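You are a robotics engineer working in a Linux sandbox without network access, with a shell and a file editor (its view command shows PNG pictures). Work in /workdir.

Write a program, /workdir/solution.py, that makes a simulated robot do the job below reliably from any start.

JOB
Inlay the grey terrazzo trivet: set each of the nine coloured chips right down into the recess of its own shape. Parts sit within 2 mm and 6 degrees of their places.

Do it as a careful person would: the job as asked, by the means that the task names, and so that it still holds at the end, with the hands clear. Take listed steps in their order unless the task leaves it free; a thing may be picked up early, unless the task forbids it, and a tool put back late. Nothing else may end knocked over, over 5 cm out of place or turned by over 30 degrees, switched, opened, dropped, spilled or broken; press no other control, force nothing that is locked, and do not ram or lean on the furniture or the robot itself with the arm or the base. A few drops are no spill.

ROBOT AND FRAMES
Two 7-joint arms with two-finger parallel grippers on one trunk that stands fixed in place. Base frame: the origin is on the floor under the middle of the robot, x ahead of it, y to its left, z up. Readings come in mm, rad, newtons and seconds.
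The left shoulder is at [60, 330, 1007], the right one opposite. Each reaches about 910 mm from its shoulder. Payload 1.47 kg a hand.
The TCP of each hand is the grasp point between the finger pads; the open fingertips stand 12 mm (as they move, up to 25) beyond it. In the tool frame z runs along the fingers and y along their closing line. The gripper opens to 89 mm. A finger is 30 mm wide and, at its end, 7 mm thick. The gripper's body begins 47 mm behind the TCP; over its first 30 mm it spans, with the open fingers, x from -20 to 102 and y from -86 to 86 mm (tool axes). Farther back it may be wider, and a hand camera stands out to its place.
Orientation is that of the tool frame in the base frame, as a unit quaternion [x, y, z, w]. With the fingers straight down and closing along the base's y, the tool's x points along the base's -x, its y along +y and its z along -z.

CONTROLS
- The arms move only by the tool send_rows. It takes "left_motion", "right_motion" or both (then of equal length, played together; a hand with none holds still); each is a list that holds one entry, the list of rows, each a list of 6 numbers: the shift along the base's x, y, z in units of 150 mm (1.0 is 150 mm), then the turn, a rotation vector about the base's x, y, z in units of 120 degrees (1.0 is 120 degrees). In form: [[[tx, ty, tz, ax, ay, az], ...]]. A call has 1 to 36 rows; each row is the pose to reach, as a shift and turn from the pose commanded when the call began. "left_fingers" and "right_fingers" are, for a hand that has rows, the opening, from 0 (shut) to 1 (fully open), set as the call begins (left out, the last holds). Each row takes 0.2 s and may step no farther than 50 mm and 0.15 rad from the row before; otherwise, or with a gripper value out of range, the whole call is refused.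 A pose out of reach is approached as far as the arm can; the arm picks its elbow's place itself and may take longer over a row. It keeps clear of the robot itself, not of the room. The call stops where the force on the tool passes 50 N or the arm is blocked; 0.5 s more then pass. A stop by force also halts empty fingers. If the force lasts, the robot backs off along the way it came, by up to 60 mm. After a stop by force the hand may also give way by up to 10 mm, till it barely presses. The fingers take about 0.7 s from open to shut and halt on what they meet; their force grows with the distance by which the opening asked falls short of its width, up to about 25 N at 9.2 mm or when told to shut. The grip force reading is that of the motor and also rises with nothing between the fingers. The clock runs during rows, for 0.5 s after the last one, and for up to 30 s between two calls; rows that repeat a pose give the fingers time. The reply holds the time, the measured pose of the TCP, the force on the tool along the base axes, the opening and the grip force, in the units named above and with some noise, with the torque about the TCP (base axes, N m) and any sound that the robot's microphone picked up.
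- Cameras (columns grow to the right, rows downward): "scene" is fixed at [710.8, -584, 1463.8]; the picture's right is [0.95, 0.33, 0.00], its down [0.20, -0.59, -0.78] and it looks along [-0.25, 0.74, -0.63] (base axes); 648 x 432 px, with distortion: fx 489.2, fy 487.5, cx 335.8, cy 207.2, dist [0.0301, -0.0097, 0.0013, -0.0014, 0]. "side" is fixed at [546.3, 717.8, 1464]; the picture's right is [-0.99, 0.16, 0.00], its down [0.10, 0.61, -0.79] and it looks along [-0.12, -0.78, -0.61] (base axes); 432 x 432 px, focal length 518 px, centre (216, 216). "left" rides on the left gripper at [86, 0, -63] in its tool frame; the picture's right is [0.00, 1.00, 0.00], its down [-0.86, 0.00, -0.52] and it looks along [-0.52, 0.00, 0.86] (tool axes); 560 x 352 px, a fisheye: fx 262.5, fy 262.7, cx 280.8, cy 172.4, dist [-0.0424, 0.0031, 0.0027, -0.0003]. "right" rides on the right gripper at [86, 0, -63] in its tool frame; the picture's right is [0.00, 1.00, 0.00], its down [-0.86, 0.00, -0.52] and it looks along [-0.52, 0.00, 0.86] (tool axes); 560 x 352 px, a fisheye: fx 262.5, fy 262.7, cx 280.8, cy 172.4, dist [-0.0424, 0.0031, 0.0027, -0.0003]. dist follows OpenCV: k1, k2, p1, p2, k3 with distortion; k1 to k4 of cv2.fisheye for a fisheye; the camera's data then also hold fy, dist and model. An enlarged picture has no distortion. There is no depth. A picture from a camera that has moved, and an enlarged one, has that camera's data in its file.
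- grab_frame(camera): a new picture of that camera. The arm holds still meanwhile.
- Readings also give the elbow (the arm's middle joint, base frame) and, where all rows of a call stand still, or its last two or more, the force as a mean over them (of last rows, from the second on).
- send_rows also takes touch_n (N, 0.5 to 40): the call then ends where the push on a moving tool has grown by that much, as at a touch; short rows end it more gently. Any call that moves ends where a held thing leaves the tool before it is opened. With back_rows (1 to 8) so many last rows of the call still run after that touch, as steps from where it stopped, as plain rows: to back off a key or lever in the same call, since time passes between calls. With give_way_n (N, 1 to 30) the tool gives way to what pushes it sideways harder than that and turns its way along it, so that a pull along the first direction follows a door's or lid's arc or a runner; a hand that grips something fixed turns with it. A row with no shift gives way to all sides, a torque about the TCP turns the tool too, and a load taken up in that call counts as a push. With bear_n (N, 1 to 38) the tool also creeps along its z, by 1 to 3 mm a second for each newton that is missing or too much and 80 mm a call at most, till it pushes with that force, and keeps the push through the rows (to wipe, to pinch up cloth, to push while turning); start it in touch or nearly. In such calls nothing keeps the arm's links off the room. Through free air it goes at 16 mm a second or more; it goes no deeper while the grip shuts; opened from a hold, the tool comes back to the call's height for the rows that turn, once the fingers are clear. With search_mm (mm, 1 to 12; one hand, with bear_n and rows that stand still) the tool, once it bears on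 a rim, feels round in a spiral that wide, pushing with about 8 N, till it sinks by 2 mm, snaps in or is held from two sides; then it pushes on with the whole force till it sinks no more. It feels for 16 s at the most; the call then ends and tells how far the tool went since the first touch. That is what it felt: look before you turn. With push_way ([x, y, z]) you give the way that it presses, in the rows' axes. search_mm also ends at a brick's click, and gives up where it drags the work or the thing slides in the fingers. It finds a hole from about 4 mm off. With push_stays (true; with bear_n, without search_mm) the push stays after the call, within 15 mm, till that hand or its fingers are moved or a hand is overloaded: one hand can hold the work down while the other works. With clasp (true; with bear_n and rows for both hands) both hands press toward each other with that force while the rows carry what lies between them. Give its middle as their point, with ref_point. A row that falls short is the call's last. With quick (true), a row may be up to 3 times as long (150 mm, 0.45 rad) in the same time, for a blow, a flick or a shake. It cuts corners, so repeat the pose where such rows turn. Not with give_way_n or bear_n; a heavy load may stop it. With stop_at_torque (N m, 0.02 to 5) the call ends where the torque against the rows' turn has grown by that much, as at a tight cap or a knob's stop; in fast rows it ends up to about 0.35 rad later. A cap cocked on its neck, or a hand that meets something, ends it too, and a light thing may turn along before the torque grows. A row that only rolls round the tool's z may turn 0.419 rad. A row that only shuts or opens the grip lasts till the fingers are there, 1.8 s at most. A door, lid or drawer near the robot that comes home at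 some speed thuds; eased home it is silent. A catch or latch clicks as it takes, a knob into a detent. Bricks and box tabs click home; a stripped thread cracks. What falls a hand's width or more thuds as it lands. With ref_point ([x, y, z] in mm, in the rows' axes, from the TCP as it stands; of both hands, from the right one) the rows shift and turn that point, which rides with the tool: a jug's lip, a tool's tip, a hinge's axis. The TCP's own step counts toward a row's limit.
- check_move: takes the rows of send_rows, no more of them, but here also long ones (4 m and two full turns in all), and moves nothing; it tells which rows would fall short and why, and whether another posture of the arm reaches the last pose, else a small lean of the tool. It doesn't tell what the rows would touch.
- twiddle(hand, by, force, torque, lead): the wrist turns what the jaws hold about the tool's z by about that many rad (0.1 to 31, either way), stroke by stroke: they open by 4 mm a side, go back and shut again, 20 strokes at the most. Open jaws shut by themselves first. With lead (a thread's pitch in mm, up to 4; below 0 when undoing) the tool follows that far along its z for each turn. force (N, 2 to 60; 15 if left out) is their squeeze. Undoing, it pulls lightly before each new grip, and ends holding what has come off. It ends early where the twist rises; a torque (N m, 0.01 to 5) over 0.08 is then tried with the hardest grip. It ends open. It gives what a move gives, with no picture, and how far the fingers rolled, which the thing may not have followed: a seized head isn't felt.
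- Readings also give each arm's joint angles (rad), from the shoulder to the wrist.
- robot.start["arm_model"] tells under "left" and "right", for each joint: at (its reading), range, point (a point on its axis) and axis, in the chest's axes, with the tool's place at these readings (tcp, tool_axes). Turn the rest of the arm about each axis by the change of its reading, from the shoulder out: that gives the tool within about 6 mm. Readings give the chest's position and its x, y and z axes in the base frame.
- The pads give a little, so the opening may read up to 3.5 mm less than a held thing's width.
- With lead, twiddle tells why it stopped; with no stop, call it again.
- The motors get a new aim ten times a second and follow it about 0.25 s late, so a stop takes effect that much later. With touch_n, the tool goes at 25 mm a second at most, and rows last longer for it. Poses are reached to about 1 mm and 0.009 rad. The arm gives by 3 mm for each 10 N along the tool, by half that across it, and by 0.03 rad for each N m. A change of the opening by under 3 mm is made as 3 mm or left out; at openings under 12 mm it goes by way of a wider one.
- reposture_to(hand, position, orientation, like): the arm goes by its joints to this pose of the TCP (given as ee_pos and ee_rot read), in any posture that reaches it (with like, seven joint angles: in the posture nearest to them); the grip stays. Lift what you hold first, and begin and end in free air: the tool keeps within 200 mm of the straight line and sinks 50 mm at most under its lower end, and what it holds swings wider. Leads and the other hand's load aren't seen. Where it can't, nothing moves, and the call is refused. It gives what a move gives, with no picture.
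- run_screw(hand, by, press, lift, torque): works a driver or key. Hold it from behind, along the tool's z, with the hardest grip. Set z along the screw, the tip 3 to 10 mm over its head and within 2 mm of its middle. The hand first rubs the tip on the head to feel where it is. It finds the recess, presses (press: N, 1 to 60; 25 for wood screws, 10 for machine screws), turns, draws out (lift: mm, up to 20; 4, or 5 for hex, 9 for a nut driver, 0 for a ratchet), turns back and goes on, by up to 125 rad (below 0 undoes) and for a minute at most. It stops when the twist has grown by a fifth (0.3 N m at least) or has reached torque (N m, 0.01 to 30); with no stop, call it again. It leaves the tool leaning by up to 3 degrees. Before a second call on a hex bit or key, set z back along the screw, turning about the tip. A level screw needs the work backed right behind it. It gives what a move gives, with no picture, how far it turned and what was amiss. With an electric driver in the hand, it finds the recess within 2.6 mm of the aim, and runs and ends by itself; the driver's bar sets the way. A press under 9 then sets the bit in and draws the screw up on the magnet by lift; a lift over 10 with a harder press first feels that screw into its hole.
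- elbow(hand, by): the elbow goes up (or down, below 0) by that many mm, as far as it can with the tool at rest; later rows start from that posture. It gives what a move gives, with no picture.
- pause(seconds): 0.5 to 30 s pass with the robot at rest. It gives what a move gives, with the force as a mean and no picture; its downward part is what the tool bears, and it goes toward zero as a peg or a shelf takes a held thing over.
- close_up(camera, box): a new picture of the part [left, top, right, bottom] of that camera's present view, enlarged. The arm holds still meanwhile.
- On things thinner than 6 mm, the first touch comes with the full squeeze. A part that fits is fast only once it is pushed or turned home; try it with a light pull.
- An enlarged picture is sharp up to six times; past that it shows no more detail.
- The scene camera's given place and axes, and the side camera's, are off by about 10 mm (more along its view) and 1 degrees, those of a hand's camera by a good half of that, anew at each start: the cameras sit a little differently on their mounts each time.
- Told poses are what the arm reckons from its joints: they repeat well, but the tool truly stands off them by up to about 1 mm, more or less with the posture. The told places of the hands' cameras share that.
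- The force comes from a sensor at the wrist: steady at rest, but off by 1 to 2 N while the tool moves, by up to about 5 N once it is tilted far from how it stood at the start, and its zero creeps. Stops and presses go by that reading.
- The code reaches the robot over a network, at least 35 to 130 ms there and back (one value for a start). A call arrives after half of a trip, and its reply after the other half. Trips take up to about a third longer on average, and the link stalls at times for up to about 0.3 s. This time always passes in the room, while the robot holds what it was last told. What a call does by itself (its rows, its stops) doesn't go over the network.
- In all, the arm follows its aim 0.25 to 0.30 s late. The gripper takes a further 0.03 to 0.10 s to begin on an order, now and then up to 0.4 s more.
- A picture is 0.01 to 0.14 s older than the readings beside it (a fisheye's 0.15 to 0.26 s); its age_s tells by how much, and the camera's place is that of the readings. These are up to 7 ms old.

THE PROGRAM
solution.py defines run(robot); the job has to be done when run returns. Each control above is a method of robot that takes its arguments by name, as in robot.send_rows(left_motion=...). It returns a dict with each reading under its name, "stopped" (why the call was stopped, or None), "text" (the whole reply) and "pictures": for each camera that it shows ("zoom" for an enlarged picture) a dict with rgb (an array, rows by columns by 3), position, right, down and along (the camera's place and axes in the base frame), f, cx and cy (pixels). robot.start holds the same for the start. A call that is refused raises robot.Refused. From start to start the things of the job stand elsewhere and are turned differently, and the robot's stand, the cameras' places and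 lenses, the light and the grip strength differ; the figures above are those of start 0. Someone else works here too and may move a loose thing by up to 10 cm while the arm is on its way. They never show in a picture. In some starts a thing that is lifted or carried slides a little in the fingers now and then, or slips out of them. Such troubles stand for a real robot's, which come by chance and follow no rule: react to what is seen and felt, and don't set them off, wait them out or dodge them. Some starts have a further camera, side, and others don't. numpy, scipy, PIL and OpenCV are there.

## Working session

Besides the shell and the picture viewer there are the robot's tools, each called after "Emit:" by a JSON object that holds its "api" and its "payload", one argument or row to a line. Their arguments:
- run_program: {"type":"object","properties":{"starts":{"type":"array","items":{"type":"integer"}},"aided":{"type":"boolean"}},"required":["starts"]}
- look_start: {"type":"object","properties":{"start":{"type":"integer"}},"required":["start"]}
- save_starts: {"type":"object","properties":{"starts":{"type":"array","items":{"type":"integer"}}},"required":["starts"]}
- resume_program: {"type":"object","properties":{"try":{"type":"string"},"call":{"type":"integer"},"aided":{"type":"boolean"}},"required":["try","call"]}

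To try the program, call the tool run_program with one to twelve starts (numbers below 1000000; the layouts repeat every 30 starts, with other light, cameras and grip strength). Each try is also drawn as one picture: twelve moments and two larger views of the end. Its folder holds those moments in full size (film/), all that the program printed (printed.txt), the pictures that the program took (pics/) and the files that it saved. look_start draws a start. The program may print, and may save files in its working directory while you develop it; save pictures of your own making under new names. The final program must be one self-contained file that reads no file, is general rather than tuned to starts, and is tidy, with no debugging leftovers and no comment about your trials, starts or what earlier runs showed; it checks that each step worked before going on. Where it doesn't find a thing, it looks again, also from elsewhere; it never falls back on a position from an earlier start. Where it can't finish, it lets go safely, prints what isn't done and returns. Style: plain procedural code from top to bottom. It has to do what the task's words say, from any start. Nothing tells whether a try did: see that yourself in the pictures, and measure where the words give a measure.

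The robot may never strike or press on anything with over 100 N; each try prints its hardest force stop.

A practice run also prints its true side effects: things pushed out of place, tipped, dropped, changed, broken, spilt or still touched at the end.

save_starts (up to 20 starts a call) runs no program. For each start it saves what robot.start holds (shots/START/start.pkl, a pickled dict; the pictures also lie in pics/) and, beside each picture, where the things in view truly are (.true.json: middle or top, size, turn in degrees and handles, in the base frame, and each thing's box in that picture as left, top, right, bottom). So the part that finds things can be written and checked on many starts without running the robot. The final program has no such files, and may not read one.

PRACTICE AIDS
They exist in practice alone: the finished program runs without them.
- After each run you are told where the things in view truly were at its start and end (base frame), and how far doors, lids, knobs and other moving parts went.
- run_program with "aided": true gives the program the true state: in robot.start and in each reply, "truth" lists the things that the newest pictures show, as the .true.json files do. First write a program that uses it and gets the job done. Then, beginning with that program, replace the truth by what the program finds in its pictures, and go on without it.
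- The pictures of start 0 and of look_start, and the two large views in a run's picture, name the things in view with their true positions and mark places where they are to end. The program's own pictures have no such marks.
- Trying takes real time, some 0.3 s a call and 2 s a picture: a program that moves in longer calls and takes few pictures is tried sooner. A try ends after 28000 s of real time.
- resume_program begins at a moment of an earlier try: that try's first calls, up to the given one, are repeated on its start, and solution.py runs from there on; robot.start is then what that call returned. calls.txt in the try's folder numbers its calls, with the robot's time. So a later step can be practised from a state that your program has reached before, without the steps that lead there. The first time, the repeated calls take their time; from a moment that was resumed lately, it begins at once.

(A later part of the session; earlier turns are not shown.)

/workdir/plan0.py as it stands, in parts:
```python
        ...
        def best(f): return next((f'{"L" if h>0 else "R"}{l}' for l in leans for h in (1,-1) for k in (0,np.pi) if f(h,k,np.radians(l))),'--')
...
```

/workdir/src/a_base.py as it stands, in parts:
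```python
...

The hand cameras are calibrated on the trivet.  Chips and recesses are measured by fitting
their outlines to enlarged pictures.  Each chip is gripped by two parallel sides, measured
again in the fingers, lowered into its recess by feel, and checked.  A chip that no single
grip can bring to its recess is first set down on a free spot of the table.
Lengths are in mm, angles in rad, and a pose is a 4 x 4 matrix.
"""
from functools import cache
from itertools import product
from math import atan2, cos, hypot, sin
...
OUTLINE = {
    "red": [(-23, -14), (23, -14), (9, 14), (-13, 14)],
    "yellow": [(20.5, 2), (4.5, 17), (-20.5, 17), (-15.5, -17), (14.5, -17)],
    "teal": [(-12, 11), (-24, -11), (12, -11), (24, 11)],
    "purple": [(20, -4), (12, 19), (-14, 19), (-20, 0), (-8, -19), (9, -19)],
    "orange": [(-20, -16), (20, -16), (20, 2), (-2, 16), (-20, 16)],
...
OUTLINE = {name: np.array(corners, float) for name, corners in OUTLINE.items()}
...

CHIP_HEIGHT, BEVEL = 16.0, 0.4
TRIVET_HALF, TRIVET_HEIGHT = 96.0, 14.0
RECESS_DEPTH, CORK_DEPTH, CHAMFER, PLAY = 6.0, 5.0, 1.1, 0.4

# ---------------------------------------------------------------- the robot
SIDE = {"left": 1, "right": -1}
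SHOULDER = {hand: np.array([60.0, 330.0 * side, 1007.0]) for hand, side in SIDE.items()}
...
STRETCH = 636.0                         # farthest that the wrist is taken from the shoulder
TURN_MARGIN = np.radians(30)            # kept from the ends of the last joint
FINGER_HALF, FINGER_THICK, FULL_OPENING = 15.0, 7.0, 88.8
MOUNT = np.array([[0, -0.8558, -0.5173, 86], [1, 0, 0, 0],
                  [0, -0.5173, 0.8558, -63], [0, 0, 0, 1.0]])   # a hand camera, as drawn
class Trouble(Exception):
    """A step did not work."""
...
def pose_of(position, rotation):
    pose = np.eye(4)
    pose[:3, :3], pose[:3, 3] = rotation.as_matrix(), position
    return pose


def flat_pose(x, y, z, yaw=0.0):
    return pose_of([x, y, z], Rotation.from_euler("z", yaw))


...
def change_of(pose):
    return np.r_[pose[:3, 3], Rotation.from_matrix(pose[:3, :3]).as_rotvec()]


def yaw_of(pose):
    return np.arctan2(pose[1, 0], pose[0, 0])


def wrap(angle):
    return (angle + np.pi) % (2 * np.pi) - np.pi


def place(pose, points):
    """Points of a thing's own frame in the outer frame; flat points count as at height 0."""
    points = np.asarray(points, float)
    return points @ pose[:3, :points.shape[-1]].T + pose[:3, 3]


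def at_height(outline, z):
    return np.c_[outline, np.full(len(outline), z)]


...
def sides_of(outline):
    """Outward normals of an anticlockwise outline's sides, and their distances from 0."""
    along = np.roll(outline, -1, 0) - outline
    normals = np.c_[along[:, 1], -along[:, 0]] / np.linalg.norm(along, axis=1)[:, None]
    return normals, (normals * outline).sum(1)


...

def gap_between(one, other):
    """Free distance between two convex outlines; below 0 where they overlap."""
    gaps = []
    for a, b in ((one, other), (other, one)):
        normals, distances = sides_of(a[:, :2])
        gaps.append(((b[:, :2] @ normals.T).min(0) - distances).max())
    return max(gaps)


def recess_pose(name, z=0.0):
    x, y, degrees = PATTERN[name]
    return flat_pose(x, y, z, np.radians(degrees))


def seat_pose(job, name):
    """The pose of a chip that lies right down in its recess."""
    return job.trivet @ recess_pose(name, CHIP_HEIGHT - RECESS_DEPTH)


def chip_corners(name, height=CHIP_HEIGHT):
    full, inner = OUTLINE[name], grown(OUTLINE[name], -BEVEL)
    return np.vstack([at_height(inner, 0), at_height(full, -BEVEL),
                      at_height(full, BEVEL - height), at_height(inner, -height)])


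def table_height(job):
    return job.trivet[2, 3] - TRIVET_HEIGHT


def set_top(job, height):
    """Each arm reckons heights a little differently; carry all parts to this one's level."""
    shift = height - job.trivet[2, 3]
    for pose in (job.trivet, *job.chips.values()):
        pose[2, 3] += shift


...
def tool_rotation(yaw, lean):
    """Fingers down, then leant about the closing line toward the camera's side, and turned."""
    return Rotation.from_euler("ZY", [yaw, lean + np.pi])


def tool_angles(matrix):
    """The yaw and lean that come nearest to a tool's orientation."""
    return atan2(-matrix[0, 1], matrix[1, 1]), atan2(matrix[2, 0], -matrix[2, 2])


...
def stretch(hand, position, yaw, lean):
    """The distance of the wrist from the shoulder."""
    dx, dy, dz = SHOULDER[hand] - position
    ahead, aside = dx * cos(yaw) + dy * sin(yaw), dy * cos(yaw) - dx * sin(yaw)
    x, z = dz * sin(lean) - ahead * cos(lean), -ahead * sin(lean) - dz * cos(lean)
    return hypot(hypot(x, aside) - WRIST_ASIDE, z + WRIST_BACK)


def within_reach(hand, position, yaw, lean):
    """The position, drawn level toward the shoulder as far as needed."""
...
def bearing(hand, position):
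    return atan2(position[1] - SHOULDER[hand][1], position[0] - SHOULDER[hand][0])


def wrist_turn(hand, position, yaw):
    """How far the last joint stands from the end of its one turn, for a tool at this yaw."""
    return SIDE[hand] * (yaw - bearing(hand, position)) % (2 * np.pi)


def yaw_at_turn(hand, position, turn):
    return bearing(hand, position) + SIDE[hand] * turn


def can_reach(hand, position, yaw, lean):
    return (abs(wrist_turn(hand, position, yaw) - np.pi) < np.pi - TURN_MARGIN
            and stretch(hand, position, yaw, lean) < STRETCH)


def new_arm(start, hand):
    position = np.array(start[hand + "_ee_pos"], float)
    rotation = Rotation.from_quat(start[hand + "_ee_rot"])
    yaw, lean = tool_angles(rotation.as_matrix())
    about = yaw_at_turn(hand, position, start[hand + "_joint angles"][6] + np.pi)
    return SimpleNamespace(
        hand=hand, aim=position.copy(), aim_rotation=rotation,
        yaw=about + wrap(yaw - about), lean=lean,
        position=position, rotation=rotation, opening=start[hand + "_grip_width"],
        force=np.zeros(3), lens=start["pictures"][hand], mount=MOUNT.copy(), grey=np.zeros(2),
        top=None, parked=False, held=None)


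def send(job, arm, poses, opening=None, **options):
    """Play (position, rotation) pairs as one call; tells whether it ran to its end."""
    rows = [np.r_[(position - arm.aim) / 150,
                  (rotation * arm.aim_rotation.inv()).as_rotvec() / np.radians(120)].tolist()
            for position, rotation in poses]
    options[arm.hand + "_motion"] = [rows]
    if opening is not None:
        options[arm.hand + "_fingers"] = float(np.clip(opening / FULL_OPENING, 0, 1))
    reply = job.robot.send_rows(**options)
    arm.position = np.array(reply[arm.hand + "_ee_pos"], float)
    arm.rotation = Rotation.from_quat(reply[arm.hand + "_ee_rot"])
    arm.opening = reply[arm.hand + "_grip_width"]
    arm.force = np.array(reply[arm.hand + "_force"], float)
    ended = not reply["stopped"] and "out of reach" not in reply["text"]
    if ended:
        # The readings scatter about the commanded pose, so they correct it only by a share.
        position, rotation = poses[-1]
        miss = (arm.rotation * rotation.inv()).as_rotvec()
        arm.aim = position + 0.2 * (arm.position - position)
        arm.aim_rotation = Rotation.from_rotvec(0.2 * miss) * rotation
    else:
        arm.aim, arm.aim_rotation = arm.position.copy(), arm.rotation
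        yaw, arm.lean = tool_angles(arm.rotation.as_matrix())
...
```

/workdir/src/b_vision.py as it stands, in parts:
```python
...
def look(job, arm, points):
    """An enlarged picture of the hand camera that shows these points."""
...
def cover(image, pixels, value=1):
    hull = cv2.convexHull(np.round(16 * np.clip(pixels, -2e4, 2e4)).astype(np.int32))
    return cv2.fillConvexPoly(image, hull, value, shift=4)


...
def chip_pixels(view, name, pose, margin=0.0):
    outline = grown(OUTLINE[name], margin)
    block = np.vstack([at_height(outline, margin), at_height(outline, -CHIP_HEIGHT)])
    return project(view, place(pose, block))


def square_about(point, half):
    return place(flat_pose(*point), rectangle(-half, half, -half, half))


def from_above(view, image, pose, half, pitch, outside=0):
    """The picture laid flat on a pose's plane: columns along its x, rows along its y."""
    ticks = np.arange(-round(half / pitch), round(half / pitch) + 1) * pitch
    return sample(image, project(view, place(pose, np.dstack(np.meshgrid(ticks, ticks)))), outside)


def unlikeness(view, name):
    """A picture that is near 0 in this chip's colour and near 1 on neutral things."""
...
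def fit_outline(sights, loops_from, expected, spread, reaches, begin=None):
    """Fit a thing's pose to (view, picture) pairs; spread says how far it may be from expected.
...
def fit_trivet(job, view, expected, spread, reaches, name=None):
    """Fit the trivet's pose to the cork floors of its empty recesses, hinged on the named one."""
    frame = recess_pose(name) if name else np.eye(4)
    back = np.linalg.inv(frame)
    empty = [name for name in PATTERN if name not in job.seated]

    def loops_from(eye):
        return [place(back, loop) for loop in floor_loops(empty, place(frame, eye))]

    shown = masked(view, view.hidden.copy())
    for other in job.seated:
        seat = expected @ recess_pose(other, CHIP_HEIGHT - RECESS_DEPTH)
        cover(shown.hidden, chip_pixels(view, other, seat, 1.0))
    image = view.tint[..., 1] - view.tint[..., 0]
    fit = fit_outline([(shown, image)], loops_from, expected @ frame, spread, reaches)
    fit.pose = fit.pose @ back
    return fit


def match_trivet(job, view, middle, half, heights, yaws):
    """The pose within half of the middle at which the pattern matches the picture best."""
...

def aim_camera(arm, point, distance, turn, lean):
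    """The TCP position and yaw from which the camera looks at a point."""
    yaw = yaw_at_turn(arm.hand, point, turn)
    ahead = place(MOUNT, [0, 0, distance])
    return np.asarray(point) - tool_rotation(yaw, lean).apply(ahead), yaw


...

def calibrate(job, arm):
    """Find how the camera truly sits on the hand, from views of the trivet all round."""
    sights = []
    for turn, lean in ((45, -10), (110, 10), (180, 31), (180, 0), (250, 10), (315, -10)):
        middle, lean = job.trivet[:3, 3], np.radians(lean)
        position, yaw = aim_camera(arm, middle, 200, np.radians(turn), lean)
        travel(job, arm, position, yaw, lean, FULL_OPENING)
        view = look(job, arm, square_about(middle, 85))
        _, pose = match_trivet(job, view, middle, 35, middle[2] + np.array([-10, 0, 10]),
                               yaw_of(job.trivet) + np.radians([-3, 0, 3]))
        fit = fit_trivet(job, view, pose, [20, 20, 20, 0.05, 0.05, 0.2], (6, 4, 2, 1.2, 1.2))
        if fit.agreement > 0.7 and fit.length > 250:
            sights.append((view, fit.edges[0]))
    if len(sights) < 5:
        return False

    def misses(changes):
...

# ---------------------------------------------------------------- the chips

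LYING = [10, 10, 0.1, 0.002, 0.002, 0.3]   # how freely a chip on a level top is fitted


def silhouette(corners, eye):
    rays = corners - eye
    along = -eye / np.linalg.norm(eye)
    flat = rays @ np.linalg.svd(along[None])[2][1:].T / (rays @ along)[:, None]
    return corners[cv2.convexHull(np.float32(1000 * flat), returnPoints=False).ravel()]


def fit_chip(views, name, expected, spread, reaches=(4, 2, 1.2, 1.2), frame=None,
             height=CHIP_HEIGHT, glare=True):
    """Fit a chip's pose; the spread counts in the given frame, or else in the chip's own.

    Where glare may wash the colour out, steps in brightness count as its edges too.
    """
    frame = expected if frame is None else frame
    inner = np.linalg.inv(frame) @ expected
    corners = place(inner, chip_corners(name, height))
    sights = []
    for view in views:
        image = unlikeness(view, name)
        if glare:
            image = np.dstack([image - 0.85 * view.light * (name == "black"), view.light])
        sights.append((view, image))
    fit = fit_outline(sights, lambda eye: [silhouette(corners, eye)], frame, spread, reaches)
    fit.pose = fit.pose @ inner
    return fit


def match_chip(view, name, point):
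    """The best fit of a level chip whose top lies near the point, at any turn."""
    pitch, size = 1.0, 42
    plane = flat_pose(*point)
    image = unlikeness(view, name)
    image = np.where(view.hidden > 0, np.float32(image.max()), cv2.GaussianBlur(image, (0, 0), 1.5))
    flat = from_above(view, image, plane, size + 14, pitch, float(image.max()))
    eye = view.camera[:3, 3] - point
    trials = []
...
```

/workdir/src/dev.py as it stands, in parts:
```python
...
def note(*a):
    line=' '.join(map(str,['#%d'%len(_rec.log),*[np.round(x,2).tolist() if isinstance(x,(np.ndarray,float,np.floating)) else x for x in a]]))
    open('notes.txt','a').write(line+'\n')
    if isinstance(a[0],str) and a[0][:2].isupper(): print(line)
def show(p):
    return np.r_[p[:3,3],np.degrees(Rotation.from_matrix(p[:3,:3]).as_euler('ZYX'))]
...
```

```bash
cd /workdir; cp -r src src_v1; python3 - <<'E'
s=open('src/a_base.py').read()
def rep(a,b):
    global s
    assert s.count(a)==1,(s.count(a),a)
    s=s.replace(a,b)
rep('''The hand cameras are calibrated on the trivet.  Chips and recesses are measured by fitting
their outlines to enlarged pictures.  Each chip is gripped by two parallel sides, measured
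again in the fingers, lowered into its recess by feel, and checked.  A chip that no single
grip can bring to its recess is first set down on a free spot of the table.
''','''The hand cameras are calibrated on the trivet.  Chips and recesses are measured by fitting
their outlines to enlarged pictures.  Each chip is gripped, measured again in the fingers,
lowered into its recess by feel, and checked.  A chip that no single grip can bring to its
recess is first set down on a free spot of the table; one that has tumbled is rolled upright.
After any mishap, and at the end, the trivet and all chips are looked at anew.
''')
rep('''from functools import cache
''','''from contextlib import suppress
from functools import cache
''')
rep('''CHIP_HEIGHT, BEVEL = 16.0, 0.4
''','''CHIP_HEIGHT, BEVEL = 16.0, 0.4
CENTRE = np.array([0, 0, -CHIP_HEIGHT / 2])
UPRIGHT, UPSIDE_DOWN, FIRST_SIDE = range(3)   # the face that a chip lies on
''')
a=s.index('def gap_between'); b=s.index('def recess_pose')
s=s[:a]+'''def apart(one, other):
    """The level distance between two points."""
    return hypot(one[0] - other[0], one[1] - other[1])


'''+s[b:]
a=s.index('def table_height'); b=s.index('def set_top')
s=s[:a]+'''@cache
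def skin_of(name):
    """Points all over a chip's surface."""
    outline = OUTLINE[name]
    rim = np.vstack(np.linspace(outline, np.roll(outline, -1, 0), 24, endpoint=False))
    walls = [at_height(rim, z) for z in np.linspace(-CHIP_HEIGHT, 0, 9)]
    faces = [at_height(share * rim, z) for share in (0.2, 0.4, 0.6, 0.8) for z in (-CHIP_HEIGHT, 0)]
    return np.vstack(walls + faces)


def lowest(name, pose):
    return place(pose, chip_corners(name))[:, 2].min()


def resting(name, pose, point):
    """The chip's pose, shifted so that it rests with its centre over the point."""
    centre = place(pose, CENTRE)
    return flat_pose(*(np.asarray(point) - [*centre[:2], lowest(name, pose)])) @ pose


def rolled(name, side, angle):
    """A chip upside down with that side toward +x, then rolled over that side by the angle."""
    x, y = sides_of(OUTLINE[name])[0][side]
    pose = pose_of([0, 0, 0], Rotation.from_euler("YXZ", [angle, np.pi, -atan2(y, x)]))
    return resting(name, pose, [0, 0, 0])


def lie_of(name, pose):
    """The face that a chip most nearly lies on, its tilt, and its pose without that tilt."""
    normals = np.vstack([[0, 0, -1], [0, 0, 1], at_height(sides_of(OUTLINE[name])[0], 0)])
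    normals = normals @ pose[:3, :3].T
    face = int(normals[:, 2].argmin())
    tilt = np.arccos(min(-normals[face, 2], 1.0))
    axis = np.cross(normals[face], [0, 0, -1]) / np.sinc(tilt / np.pi)
    centre = place(pose, CENTRE)
    return face, tilt, pose_of(centre, Rotation.from_rotvec(axis)) @ flat_pose(*-centre) @ pose


def table_height(job):
    return job.trivet[2, 3] - TRIVET_HEIGHT


def lies_ready(job, name, pose):
    """Tells whether a chip lies upright and flat on the table."""
    return pose[2, 2] > 0.9999 and abs(lowest(name, pose) - table_height(job)) < 1


'''+s[b:]
a=s.index('def can_reach'); 
s=s[:a]+'''def can_reach(hand, position, yaw, lean):
    """A hand that leans far must also point away from its shoulder."""
    leeway = np.pi - TURN_MARGIN if -0.25 < lean < 0.7 else 0.6
    return (abs(wrist_turn(hand, position, yaw) - np.pi) < leeway
            and stretch(hand, position, yaw, lean) < STRETCH)


def read_arm(arm, reply):
    arm.position = np.array(reply[arm.hand + "_ee_pos"], float)
    arm.rotation = Rotation.from_quat(reply[arm.hand + "_ee_rot"])
    arm.opening = reply[arm.hand + "_grip_width"]
    arm.push = reply[arm.hand + "_force"][2]
    arm.joints = reply[arm.hand + "_joint angles"]


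def aim_at_readings(arm):
    """Take the measured pose for the commanded one, as the robot does after a stop."""
    arm.aim, arm.aim_rotation = arm.position.copy(), arm.rotation
    yaw, arm.lean = tool_angles(arm.rotation.as_matrix())
    about = yaw_at_turn(arm.hand, arm.position, arm.joints[6] + np.pi)
    arm.yaw = about + wrap(yaw - about)


def new_arm(start, hand):
    arm = SimpleNamespace(hand=hand, lens=start["pictures"][hand], mount=MOUNT.copy(),
                          grey=np.zeros(2), top=None, parked=False, load=None)
    read_arm(arm, start)
    aim_at_readings(arm)
    return arm


def tool_pose(arm):
    return pose_of(arm.position, arm.rotation)


def send(job, arm, poses, opening=None, **options):
    """Play (position, rotation) pairs as one call; tells whether it reached the last."""
    rows = [np.r_[(position - arm.aim) / 150,
                  (rotation * arm.aim_rotation.inv()).as_rotvec() / np.radians(120)].tolist()
            for position, rotation in poses]
    options[arm.hand + "_motion"] = [rows]
    if opening is not None:
        options[arm.hand + "_fingers"] = float(np.clip(opening / FULL_OPENING, 0, 1))
    reply = job.robot.send_rows(**options)
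    read_arm(arm, reply)
    position, rotation = poses[-1]
    miss = (arm.rotation * rotation.inv()).as_rotvec()
    short = "out of reach" in reply["text"] and (
        np.linalg.norm(arm.position - position) > 4 or np.linalg.norm(miss) > 0.04)
    reached = not reply["stopped"] and not short
    if reached:
        # The readings scatter about the commanded pose, so they correct it only by a share.
        arm.aim = position + 0.2 * (arm.position - position)
        arm.aim_rotation = Rotation.from_rotvec(0.2 * miss) * rotation
    else:
        aim_at_readings(arm)
    if arm.load and arm.opening < arm.load.width - 4:
        name, arm.load = arm.load.name, None
        job.last_seen[name] = arm.position
        raise Trouble(f"the {name} chip slipped out of the fingers")
    return reached


def move(job, arm, position, yaw=None, lean=None, step=40.0, opening=None, **options):
    """Go in a line, within reach and the way round that the wrist allows."""
    yaw = arm.yaw if yaw is None else yaw_at_turn(
        arm.hand, position, wrist_turn(arm.hand, position, yaw))
    lean = arm.lean if lean is None else lean
    begin, end = np.r_[arm.aim, arm.yaw, arm.lean], np.r_[position, yaw, lean]
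    askew = (arm.aim_rotation * tool_rotation(arm.yaw, arm.lean).inv()).as_rotvec()
    count = 1 + int(max(np.linalg.norm((end - begin)[:3]) / step,
                        (np.linalg.norm((end - begin)[3:]) + np.linalg.norm(askew)) / 0.12))
    shares = np.arange(1, count + 1) / count
    per_call = 18 if abs(yaw - arm.yaw) > 2.4 else 33
    arm.parked = False
    for first in range(0, count, per_call):
        poses = []
        for share in shares[first:first + per_call]:
            way = begin + share * (end - begin)
            rotation = Rotation.from_rotvec((1 - share) * askew) * tool_rotation(*way[3:])
            poses.append((within_reach(arm.hand, way[:3], *way[3:]), rotation))
        if share == 1:
            poses += [poses[-1]] * 2
        arm.yaw, arm.lean = way[3:]
        if not send(job, arm, poses, opening if first == 0 else None, **options):
            return False
    return True


def set_fingers(job, arm, opening):
    send(job, arm, [(arm.aim, arm.aim_rotation)] * 5, opening)


def travel_height(job, arm, lean):
    """TCP height at which the fingertips and a held chip pass over the parts."""
    hang = 25 * cos(lean) + FINGER_HALF * abs(sin(lean))
    if arm.load:
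        held = pose_of([0, 0, 0], tool_rotation(0, lean)) @ arm.load.pose
        hang = max(hang, -lowest(arm.load.name, held))
    tops = [place(pose, chip_corners(name))[:, 2].max() for name, pose in job.chips.items()]
    seated_top = job.trivet[2, 3] + CHIP_HEIGHT - RECESS_DEPTH
    return max(seated_top, *tops, -np.inf) + (9 if arm.load else 20) + hang


def rise(job, arm):
    clear = travel_height(job, arm, arm.lean)
    if arm.aim[2] < clear - 2:
        move(job, arm, [*arm.aim[:2], clear], step=15)


def travel(job, arm, position, yaw, lean, opening=None):
    """Rise clear of the parts, then go to a pose above them."""
    if job.trivet is not None:
        rise(job, arm)
        position = [*position[:2], max(position[2], travel_height(job, arm, lean))]
    if not move(job, arm, position, yaw, lean, step=30, opening=opening):
        raise Trouble(f"the {arm.hand} hand was stopped on its way")


def park(job, arm):
    """Take a hand up and back, out of the other's way, and set its elbow upright again."""
    if arm.parked:
        return
    home, turn = SHOULDER[arm.hand] + [340, 130 * SIDE[arm.hand], 90], np.radians(150)
    if arm.aim[2] < home[2] - 60:
        move(job, arm, [*arm.aim[:2], home[2] - 60], step=25)
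    yaw = yaw_at_turn(arm.hand, home, turn)
    move(job, arm, home, yaw, 0.0)
    if abs(arm.joints[2]) > 0.25:
        upright = [-SIDE[arm.hand] * bearing(arm.hand, home), -0.4, 0, 2.0, 0, 1.5, turn - np.pi]
        with suppress(job.robot.Refused):
            read_arm(arm, job.robot.reposture_to(
                hand=arm.hand, position=home.tolist(), like=[float(angle) for angle in upright],
                orientation=tool_rotation(yaw, 0).as_quat().tolist()))
            aim_at_readings(arm)
    arm.parked = True


def take_arm(job, hand):
    """Make room for this hand, and return it."""
    for arm in job.arms.values():
        if arm.hand != hand or abs(arm.joints[2]) > 0.7:
            park(job, arm)
    job.hand, arm = hand, job.arms[hand]
    if arm.top is not None:
        set_top(job, arm.top)
    return arm


def nearer_arm(job, point):
    """The arm in use, unless the point lies well on the other one's side."""
    crossed = point[1] * SIDE[job.hand] < -90
    return take_arm(job, min(SIDE, key=lambda hand: (hand == job.hand) == crossed))
'''
open('src/a_base.py','w').write(s)

s=open('src/b_vision.py').read()
rep('''    """Fit the trivet's pose to the cork floors of its empty recesses, hinged on the named one."""''','''    """Fit the trivet's pose to the cork floors of its empty recesses, hinged on the named one."""''')
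rep('''    for other in job.seated:
        seat = expected @ recess_pose(other, CHIP_HEIGHT - RECESS_DEPTH)
        cover(shown.hidden, chip_pixels(view, other, seat, 1.0))
''','''    for other in job.seated:
        seat = expected @ recess_pose(other, CHIP_HEIGHT - RECESS_DEPTH)
        cover(shown.hidden, chip_pixels(view, other, seat, 1.0))
''')
a=s.index('def aim_camera'); b=s.index('def calibrate')
s=s[:a]+'''def look_from(job, arm, point, distance, half, turn=180, lean=31):
    """A picture of a square about the point; the default angles, in degrees, look straight down."""
    yaw, lean = yaw_at_turn(arm.hand, point, np.radians(turn)), np.radians(lean)
    ahead = tool_rotation(yaw, lean).apply(place(MOUNT, [0, 0, distance]))
    travel(job, arm, np.asarray(point) - ahead, yaw, lean, FULL_OPENING)
    return look(job, arm, square_about(point, half))


def trivet_in(job, view, middle, heights):
    """The trivet's pose in a wide picture, if it is there, and whether that pose is exact."""
    rise = 0.1 if len(heights) == 1 else 20
    _, pose = match_trivet(job, view, middle, 170, heights, np.radians(np.arange(0, 360, 6)))
    score, pose = match_trivet(job, view, pose[:3, 3], 30, pose[2, 3] + np.linspace(-rise, rise, 7),
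                               yaw_of(pose) + np.radians(np.arange(-4, 5)))
    fit = fit_trivet(job, view, pose, [20, 20, rise, 0.02, 0.02, 0.2], (5, 3, 2, 2))
    note('trivet', score, show(pose), fit.agreement, fit.length, show(fit.pose))
    if fit.agreement > 0.6 and fit.length > 200:
        pose = flat_pose(*fit.pose[:3, 3], yaw_of(fit.pose))
    return pose if score > 0.5 else None


def find_trivet(job):
    """Search the bench in front of the robot for the trivet, at any turn."""
    level = SHOULDER["left"][2] - 150
    heights, places = level + np.arange(-100, 101, 25), [(620, y) for y in (0, 150, -200, 350, -400)]
    if job.trivet is not None:
        level = job.trivet[2, 3]
        heights, places = [level], [job.trivet[:2, 3], *places]
    for middle in places:
        view = look_from(job, nearer_arm(job, middle), [*middle, level], 380, 240)
        pose = trivet_in(job, view, middle, heights)
        if pose is not None:
            job.trivet = pose
            return
    raise Trouble("the trivet was not found")


'''+s[b:]
rep('''        middle, lean = job.trivet[:3, 3], np.radians(lean)
        position, yaw = aim_camera(arm, middle, 200, np.radians(turn), lean)
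        travel(job, arm, position, yaw, lean, FULL_OPENING)
        view = look(job, arm, square_about(middle, 85))
''','''        middle = job.trivet[:3, 3]
        view = look_from(job, arm, middle, 200, 85, turn, lean)
''')
a=s.index('# ---------------------------------------------------------------- the chips')
s=s[:a]+'''# ---------------------------------------------------------------- the chips

LYING = [10, 10, 0.1, 0.002, 0.002, 0.3]   # how freely a chip is fitted whose height is known
FREE = [10, 10, 10, 0.4, 0.4, 0.4]
SEATED_HEIGHT = 11.3                       # as much of a seated chip as shows over the chamfer


def silhouette(corners, eye):
    rays = corners - eye
    along = -eye / np.linalg.norm(eye)
    flat = rays @ np.linalg.svd(along[None])[2][1:].T / (rays @ along)[:, None]
    return corners[cv2.convexHull(np.float32(1000 * flat), returnPoints=False).ravel()]


def fit_chip(views, name, expected, spread, reaches=(4, 2, 1.2, 1.2), frame=None,
             height=CHIP_HEIGHT, glare=True):
    """Fit a chip's pose; the spread counts in the given frame, or else along the base's axes.

    Where glare may wash the colour out, steps in brightness count as its edges too.
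    """
    frame = flat_pose(*place(expected, CENTRE)) if frame is None else frame
    inner = np.linalg.inv(frame) @ expected
    corners = place(inner, chip_corners(name, height))
    sights = []
    for view in views:
        image = unlikeness(view, name)
        if glare:
            image = np.dstack([image - 0.85 * view.light * (name == "black"), view.light])
        sights.append((view, image))
    fit = fit_outline(sights, lambda eye: [silhouette(corners, eye)], frame, spread, reaches)
    fit.pose = fit.pose @ inner
    return fit


def likely_spots(view, name, middle, half):
    """The few points about the middle, with scores, where a patch of this chip's colour lies."""
    pitch = 2.0
    flat = from_above(view, unlikeness(view, name), flat_pose(*middle), half, pitch)
    shown = np.float32(from_above(view, view.hidden, flat_pose(*middle), half, pitch, 1) == 0)
    ys, xs = np.mgrid[-20:21, -20:21] * pitch
    radius, eighth = np.hypot(xs, ys), np.floor(np.arctan2(ys, xs) * 4 / np.pi) % 8
    means, shares = [], []
    for part in [radius < 11] + [(abs(radius - 33) < 4) & (eighth == i) for i in range(8)]:
        kernel = np.float32(part) / part.sum()
        shares.append(cv2.filter2D(shown, -1, kernel))
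        means.append(cv2.filter2D(flat * shown, -1, kernel) / np.maximum(shares[-1], 1e-3))
    around = np.array(shares[1:])
    contrast = (np.clip(means[1:] - means[0], -0.6, 0.6) * around).sum(0)
    contrast *= (shares[0] > 0.7) / np.maximum(around.sum(0), 6)
    contrast += 0.05 * (np.mean(means[1:], axis=0) - means[0]) * (contrast > 0.2)
    spots = []
    for _ in range(4):
        _, score, _, spot = cv2.minMaxLoc(contrast)
        if score < 0.25:
            break
        spots.append((score, middle + np.r_[(np.array(spot) - len(flat) // 2) * pitch, 0]))
        cv2.circle(contrast, spot, 14, 0, -1)
    return spots


def likely_poses(view, name, point, stances, count):
    """The poses near the point at which the chip, in these stances, fills its outline best."""
    pitch, size = 1.0, 42
    image = unlikeness(view, name)
    image = np.where(view.hidden > 0, np.float32(image.max()), cv2.GaussianBlur(image, (0, 0), 1.5))
    flat = from_above(view, image, flat_pose(*point), size + 14, pitch, float(image.max()))
    eye, peaks = view.camera[:3, 3] - point, []
    for stance in stances:
        trials = []
        for yaw in np.radians(np.arange(0, 360, 6)):
            pose = flat_pose(0, 0, -CHIP_HEIGHT, yaw) @ stance
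            corners = place(pose, chip_corners(name))
            shadow = (corners + (eye - corners) * corners[:, 2:] / (corners[:, 2:] - eye[2]))[:, :2]
            inside = cover(np.zeros((2 * size + 1,) * 2, np.float32), shadow / pitch + size)
            ring = cv2.dilate(inside, np.ones((3, 3)), iterations=4) - inside
            rim = inside - cv2.erode(inside, np.ones((3, 3)), iterations=4)
            kernel = ring / ring.sum() - 0.7 * rim / rim.sum() - 0.3 * inside / inside.sum()
            scores = cv2.matchTemplate(flat, kernel, cv2.TM_CCORR)
            _, score, _, spot = cv2.minMaxLoc(scores)
            shift = np.r_[(np.array(spot) - len(scores) // 2) * pitch, 0]
            trials.append((score, flat_pose(*(point + shift)) @ pose))
        peaks += [trial for i, trial in enumerate(trials)
                  if trial[0] >= max(trials[i - 1][0], trials[(i + 1) % len(trials)][0])]
    return [pose for _, pose in sorted(peaks, key=lambda peak: -peak[0])[:count]]


def best_of(fits):
    return max(fits, key=lambda fit: fit.agreement * (fit.length > 60))


def match_upright(view, name, point):
    """The best fit of an upright chip whose top lies near the point."""
    poses = likely_poses(view, name, point, [rolled(name, 0, np.pi)], 4)
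    return best_of(fit_chip([view], name, pose, LYING, (3, 2, 1.2, 1.2), glare=False)
                   for pose in poses)


def match_anyhow(views, name, point):
    """The best fit of a chip in any stance and at any height; the first view is from above."""
    stances = [rolled(name, 0, 0), rolled(name, 0, np.pi)]
    stances += [rolled(name, side, angle) for side in range(len(OUTLINE[name]))
                for angle in np.radians([45, 90, 135])]
    ray = views[0].camera[:3, 3] - point
    return best_of(fit_chip(views, name, flat_pose(*(ray * lift / ray[2])) @ pose, FREE,
                            (5, 3.5, 2.5, 1.8, 1.2, 1.2), glare=False)
                   for pose in likely_poses(views[0], name, point, stances, 14)
                   for lift in (0, 8, 16, 24))


def looks_seated(job, views, name, spread=LYING):
    """Tells whether the pictures show the chip in its recess."""
    seat = seat_pose(job, name)
    fit = fit_chip(views, name, seat, spread, height=SEATED_HEIGHT)
    error = change_of(np.linalg.inv(seat) @ fit.pose)
    note(' seated', name, len(views), show(np.linalg.inv(seat) @ fit.pose), fit.agreement, fit.length)
    return (fit.agreement > 0.5 and np.linalg.norm(error[:2]) < 2.0 + len(views) / 2
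            and abs(error[2]) < 2 and np.linalg.norm(error[3:]) < 0.08)


def mark_seated(job, name):
    job.chips[name] = seat_pose(job, name)
    job.seated.add(name)


def forget(job, name):
    job.last_seen[name] = place(job.chips.pop(name), CENTRE)
    job.seated.discard(name)


def study(job, name, point):
    """Measure a chip near the point from three sides, however it lies; tells if it is there."""
    arm = nearer_arm(job, point)
    point = np.r_[point[:2], table_height(job) + CHIP_HEIGHT]
    before, above, after = [look_from(job, arm, point + [0, 0, 5], 200, 55, turn, lean)
                            for turn, lean in ((100, -8), (180, 31), (260, -8))]
    views = [above, before, after]
    if apart(point, seat_pose(job, name)[:2, 3]) < 25 and looks_seated(job, views, name, FREE):
        mark_seated(job, name)
        return True
    fit = match_anyhow(views, name, point)
    _, tilt, level = lie_of(name, fit.pose)
    pose = level if tilt < np.radians(3.5) else fit.pose
    note('STUDY', name, point, show(fit.pose), lie_of(name, fit.pose)[0], np.degrees(tilt), lowest(name, pose) - table_height(job), fit.agreement, fit.length)
    if fit.agreement < 0.6 or lowest(name, pose) < table_height(job) - 4:
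        return False
    for support in (table_height(job), job.trivet[2, 3]):
        if -4 < lowest(name, pose) - support < 2.5 and pose is level:
            pose = resting(name, pose, [*place(pose, CENTRE)[:2], support])
    job.chips[name] = pose
    return True


def is_taken(job, point):
    return any(apart(place(pose, CENTRE), point) < 15 for pose in job.chips.values())


def beside_trivet(job, point):
    return abs(place(np.linalg.inv(job.trivet), point)[:2]).max() > TRIVET_HALF + 15


def survey(job, middle, distance, half):
    """Look down for the missing chips; take those that plainly lie ready, return other leads."""
    arm = nearer_arm(job, middle)
    middle = np.r_[middle[:2], table_height(job) + CHIP_HEIGHT]
    view = look_from(job, arm, middle, distance, half)
    leads = [(score, name, spot) for name in OUTLINE if name not in job.chips
             for score, spot in likely_spots(view, name, middle, half + 20)]
    finds = [(match_upright(view, name, spot), name) for _, name, spot in leads
             if name not in job.doubted and beside_trivet(job, spot)]
    for fit, name in sorted(finds, key=lambda find: -find[0].agreement):
        point = fit.pose[:3, 3]
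        if name in job.chips or is_taken(job, point) or fit.agreement < 0.6 or fit.length < 60:
            continue
        if fit.agreement < 0.9:
            fit = match_upright(look(job, arm, square_about(point, 45)), name, point)
        note('search', name, show(fit.pose), fit.agreement)
        if fit.agreement > 0.75:
            job.chips[name] = lie_of(name, fit.pose)[2]
    return leads


def find_chips(job):
    """Find all chips whose place is not known: first near the trivet, then farther out."""
    for aside, distance, half in ((215, 330, 150), (330, 380, 220)):
        leads = []
        for side in (SIDE[job.hand], 0, -SIDE[job.hand]):
            if len(job.chips) < len(OUTLINE):
                leads += survey(job, job.trivet[:3, 3] + [20, side * aside, 0], distance, half)
        for name in OUTLINE:
            spots = [spot for _, of, spot in sorted(leads, key=lambda lead: -lead[0]) if of == name]
            tried = []
            for spot in spots + [job.last_seen.get(name)]:
                if name in job.chips or spot is None or is_taken(job, spot):
                    continue
                if all(apart(spot, other) > 15 for other in tried) and len(tried) < 4:
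                    tried.append(spot)
                    study(job, name, spot)
'''
open('src/b_vision.py','w').write(s)
E
```

```text
(no output)
```

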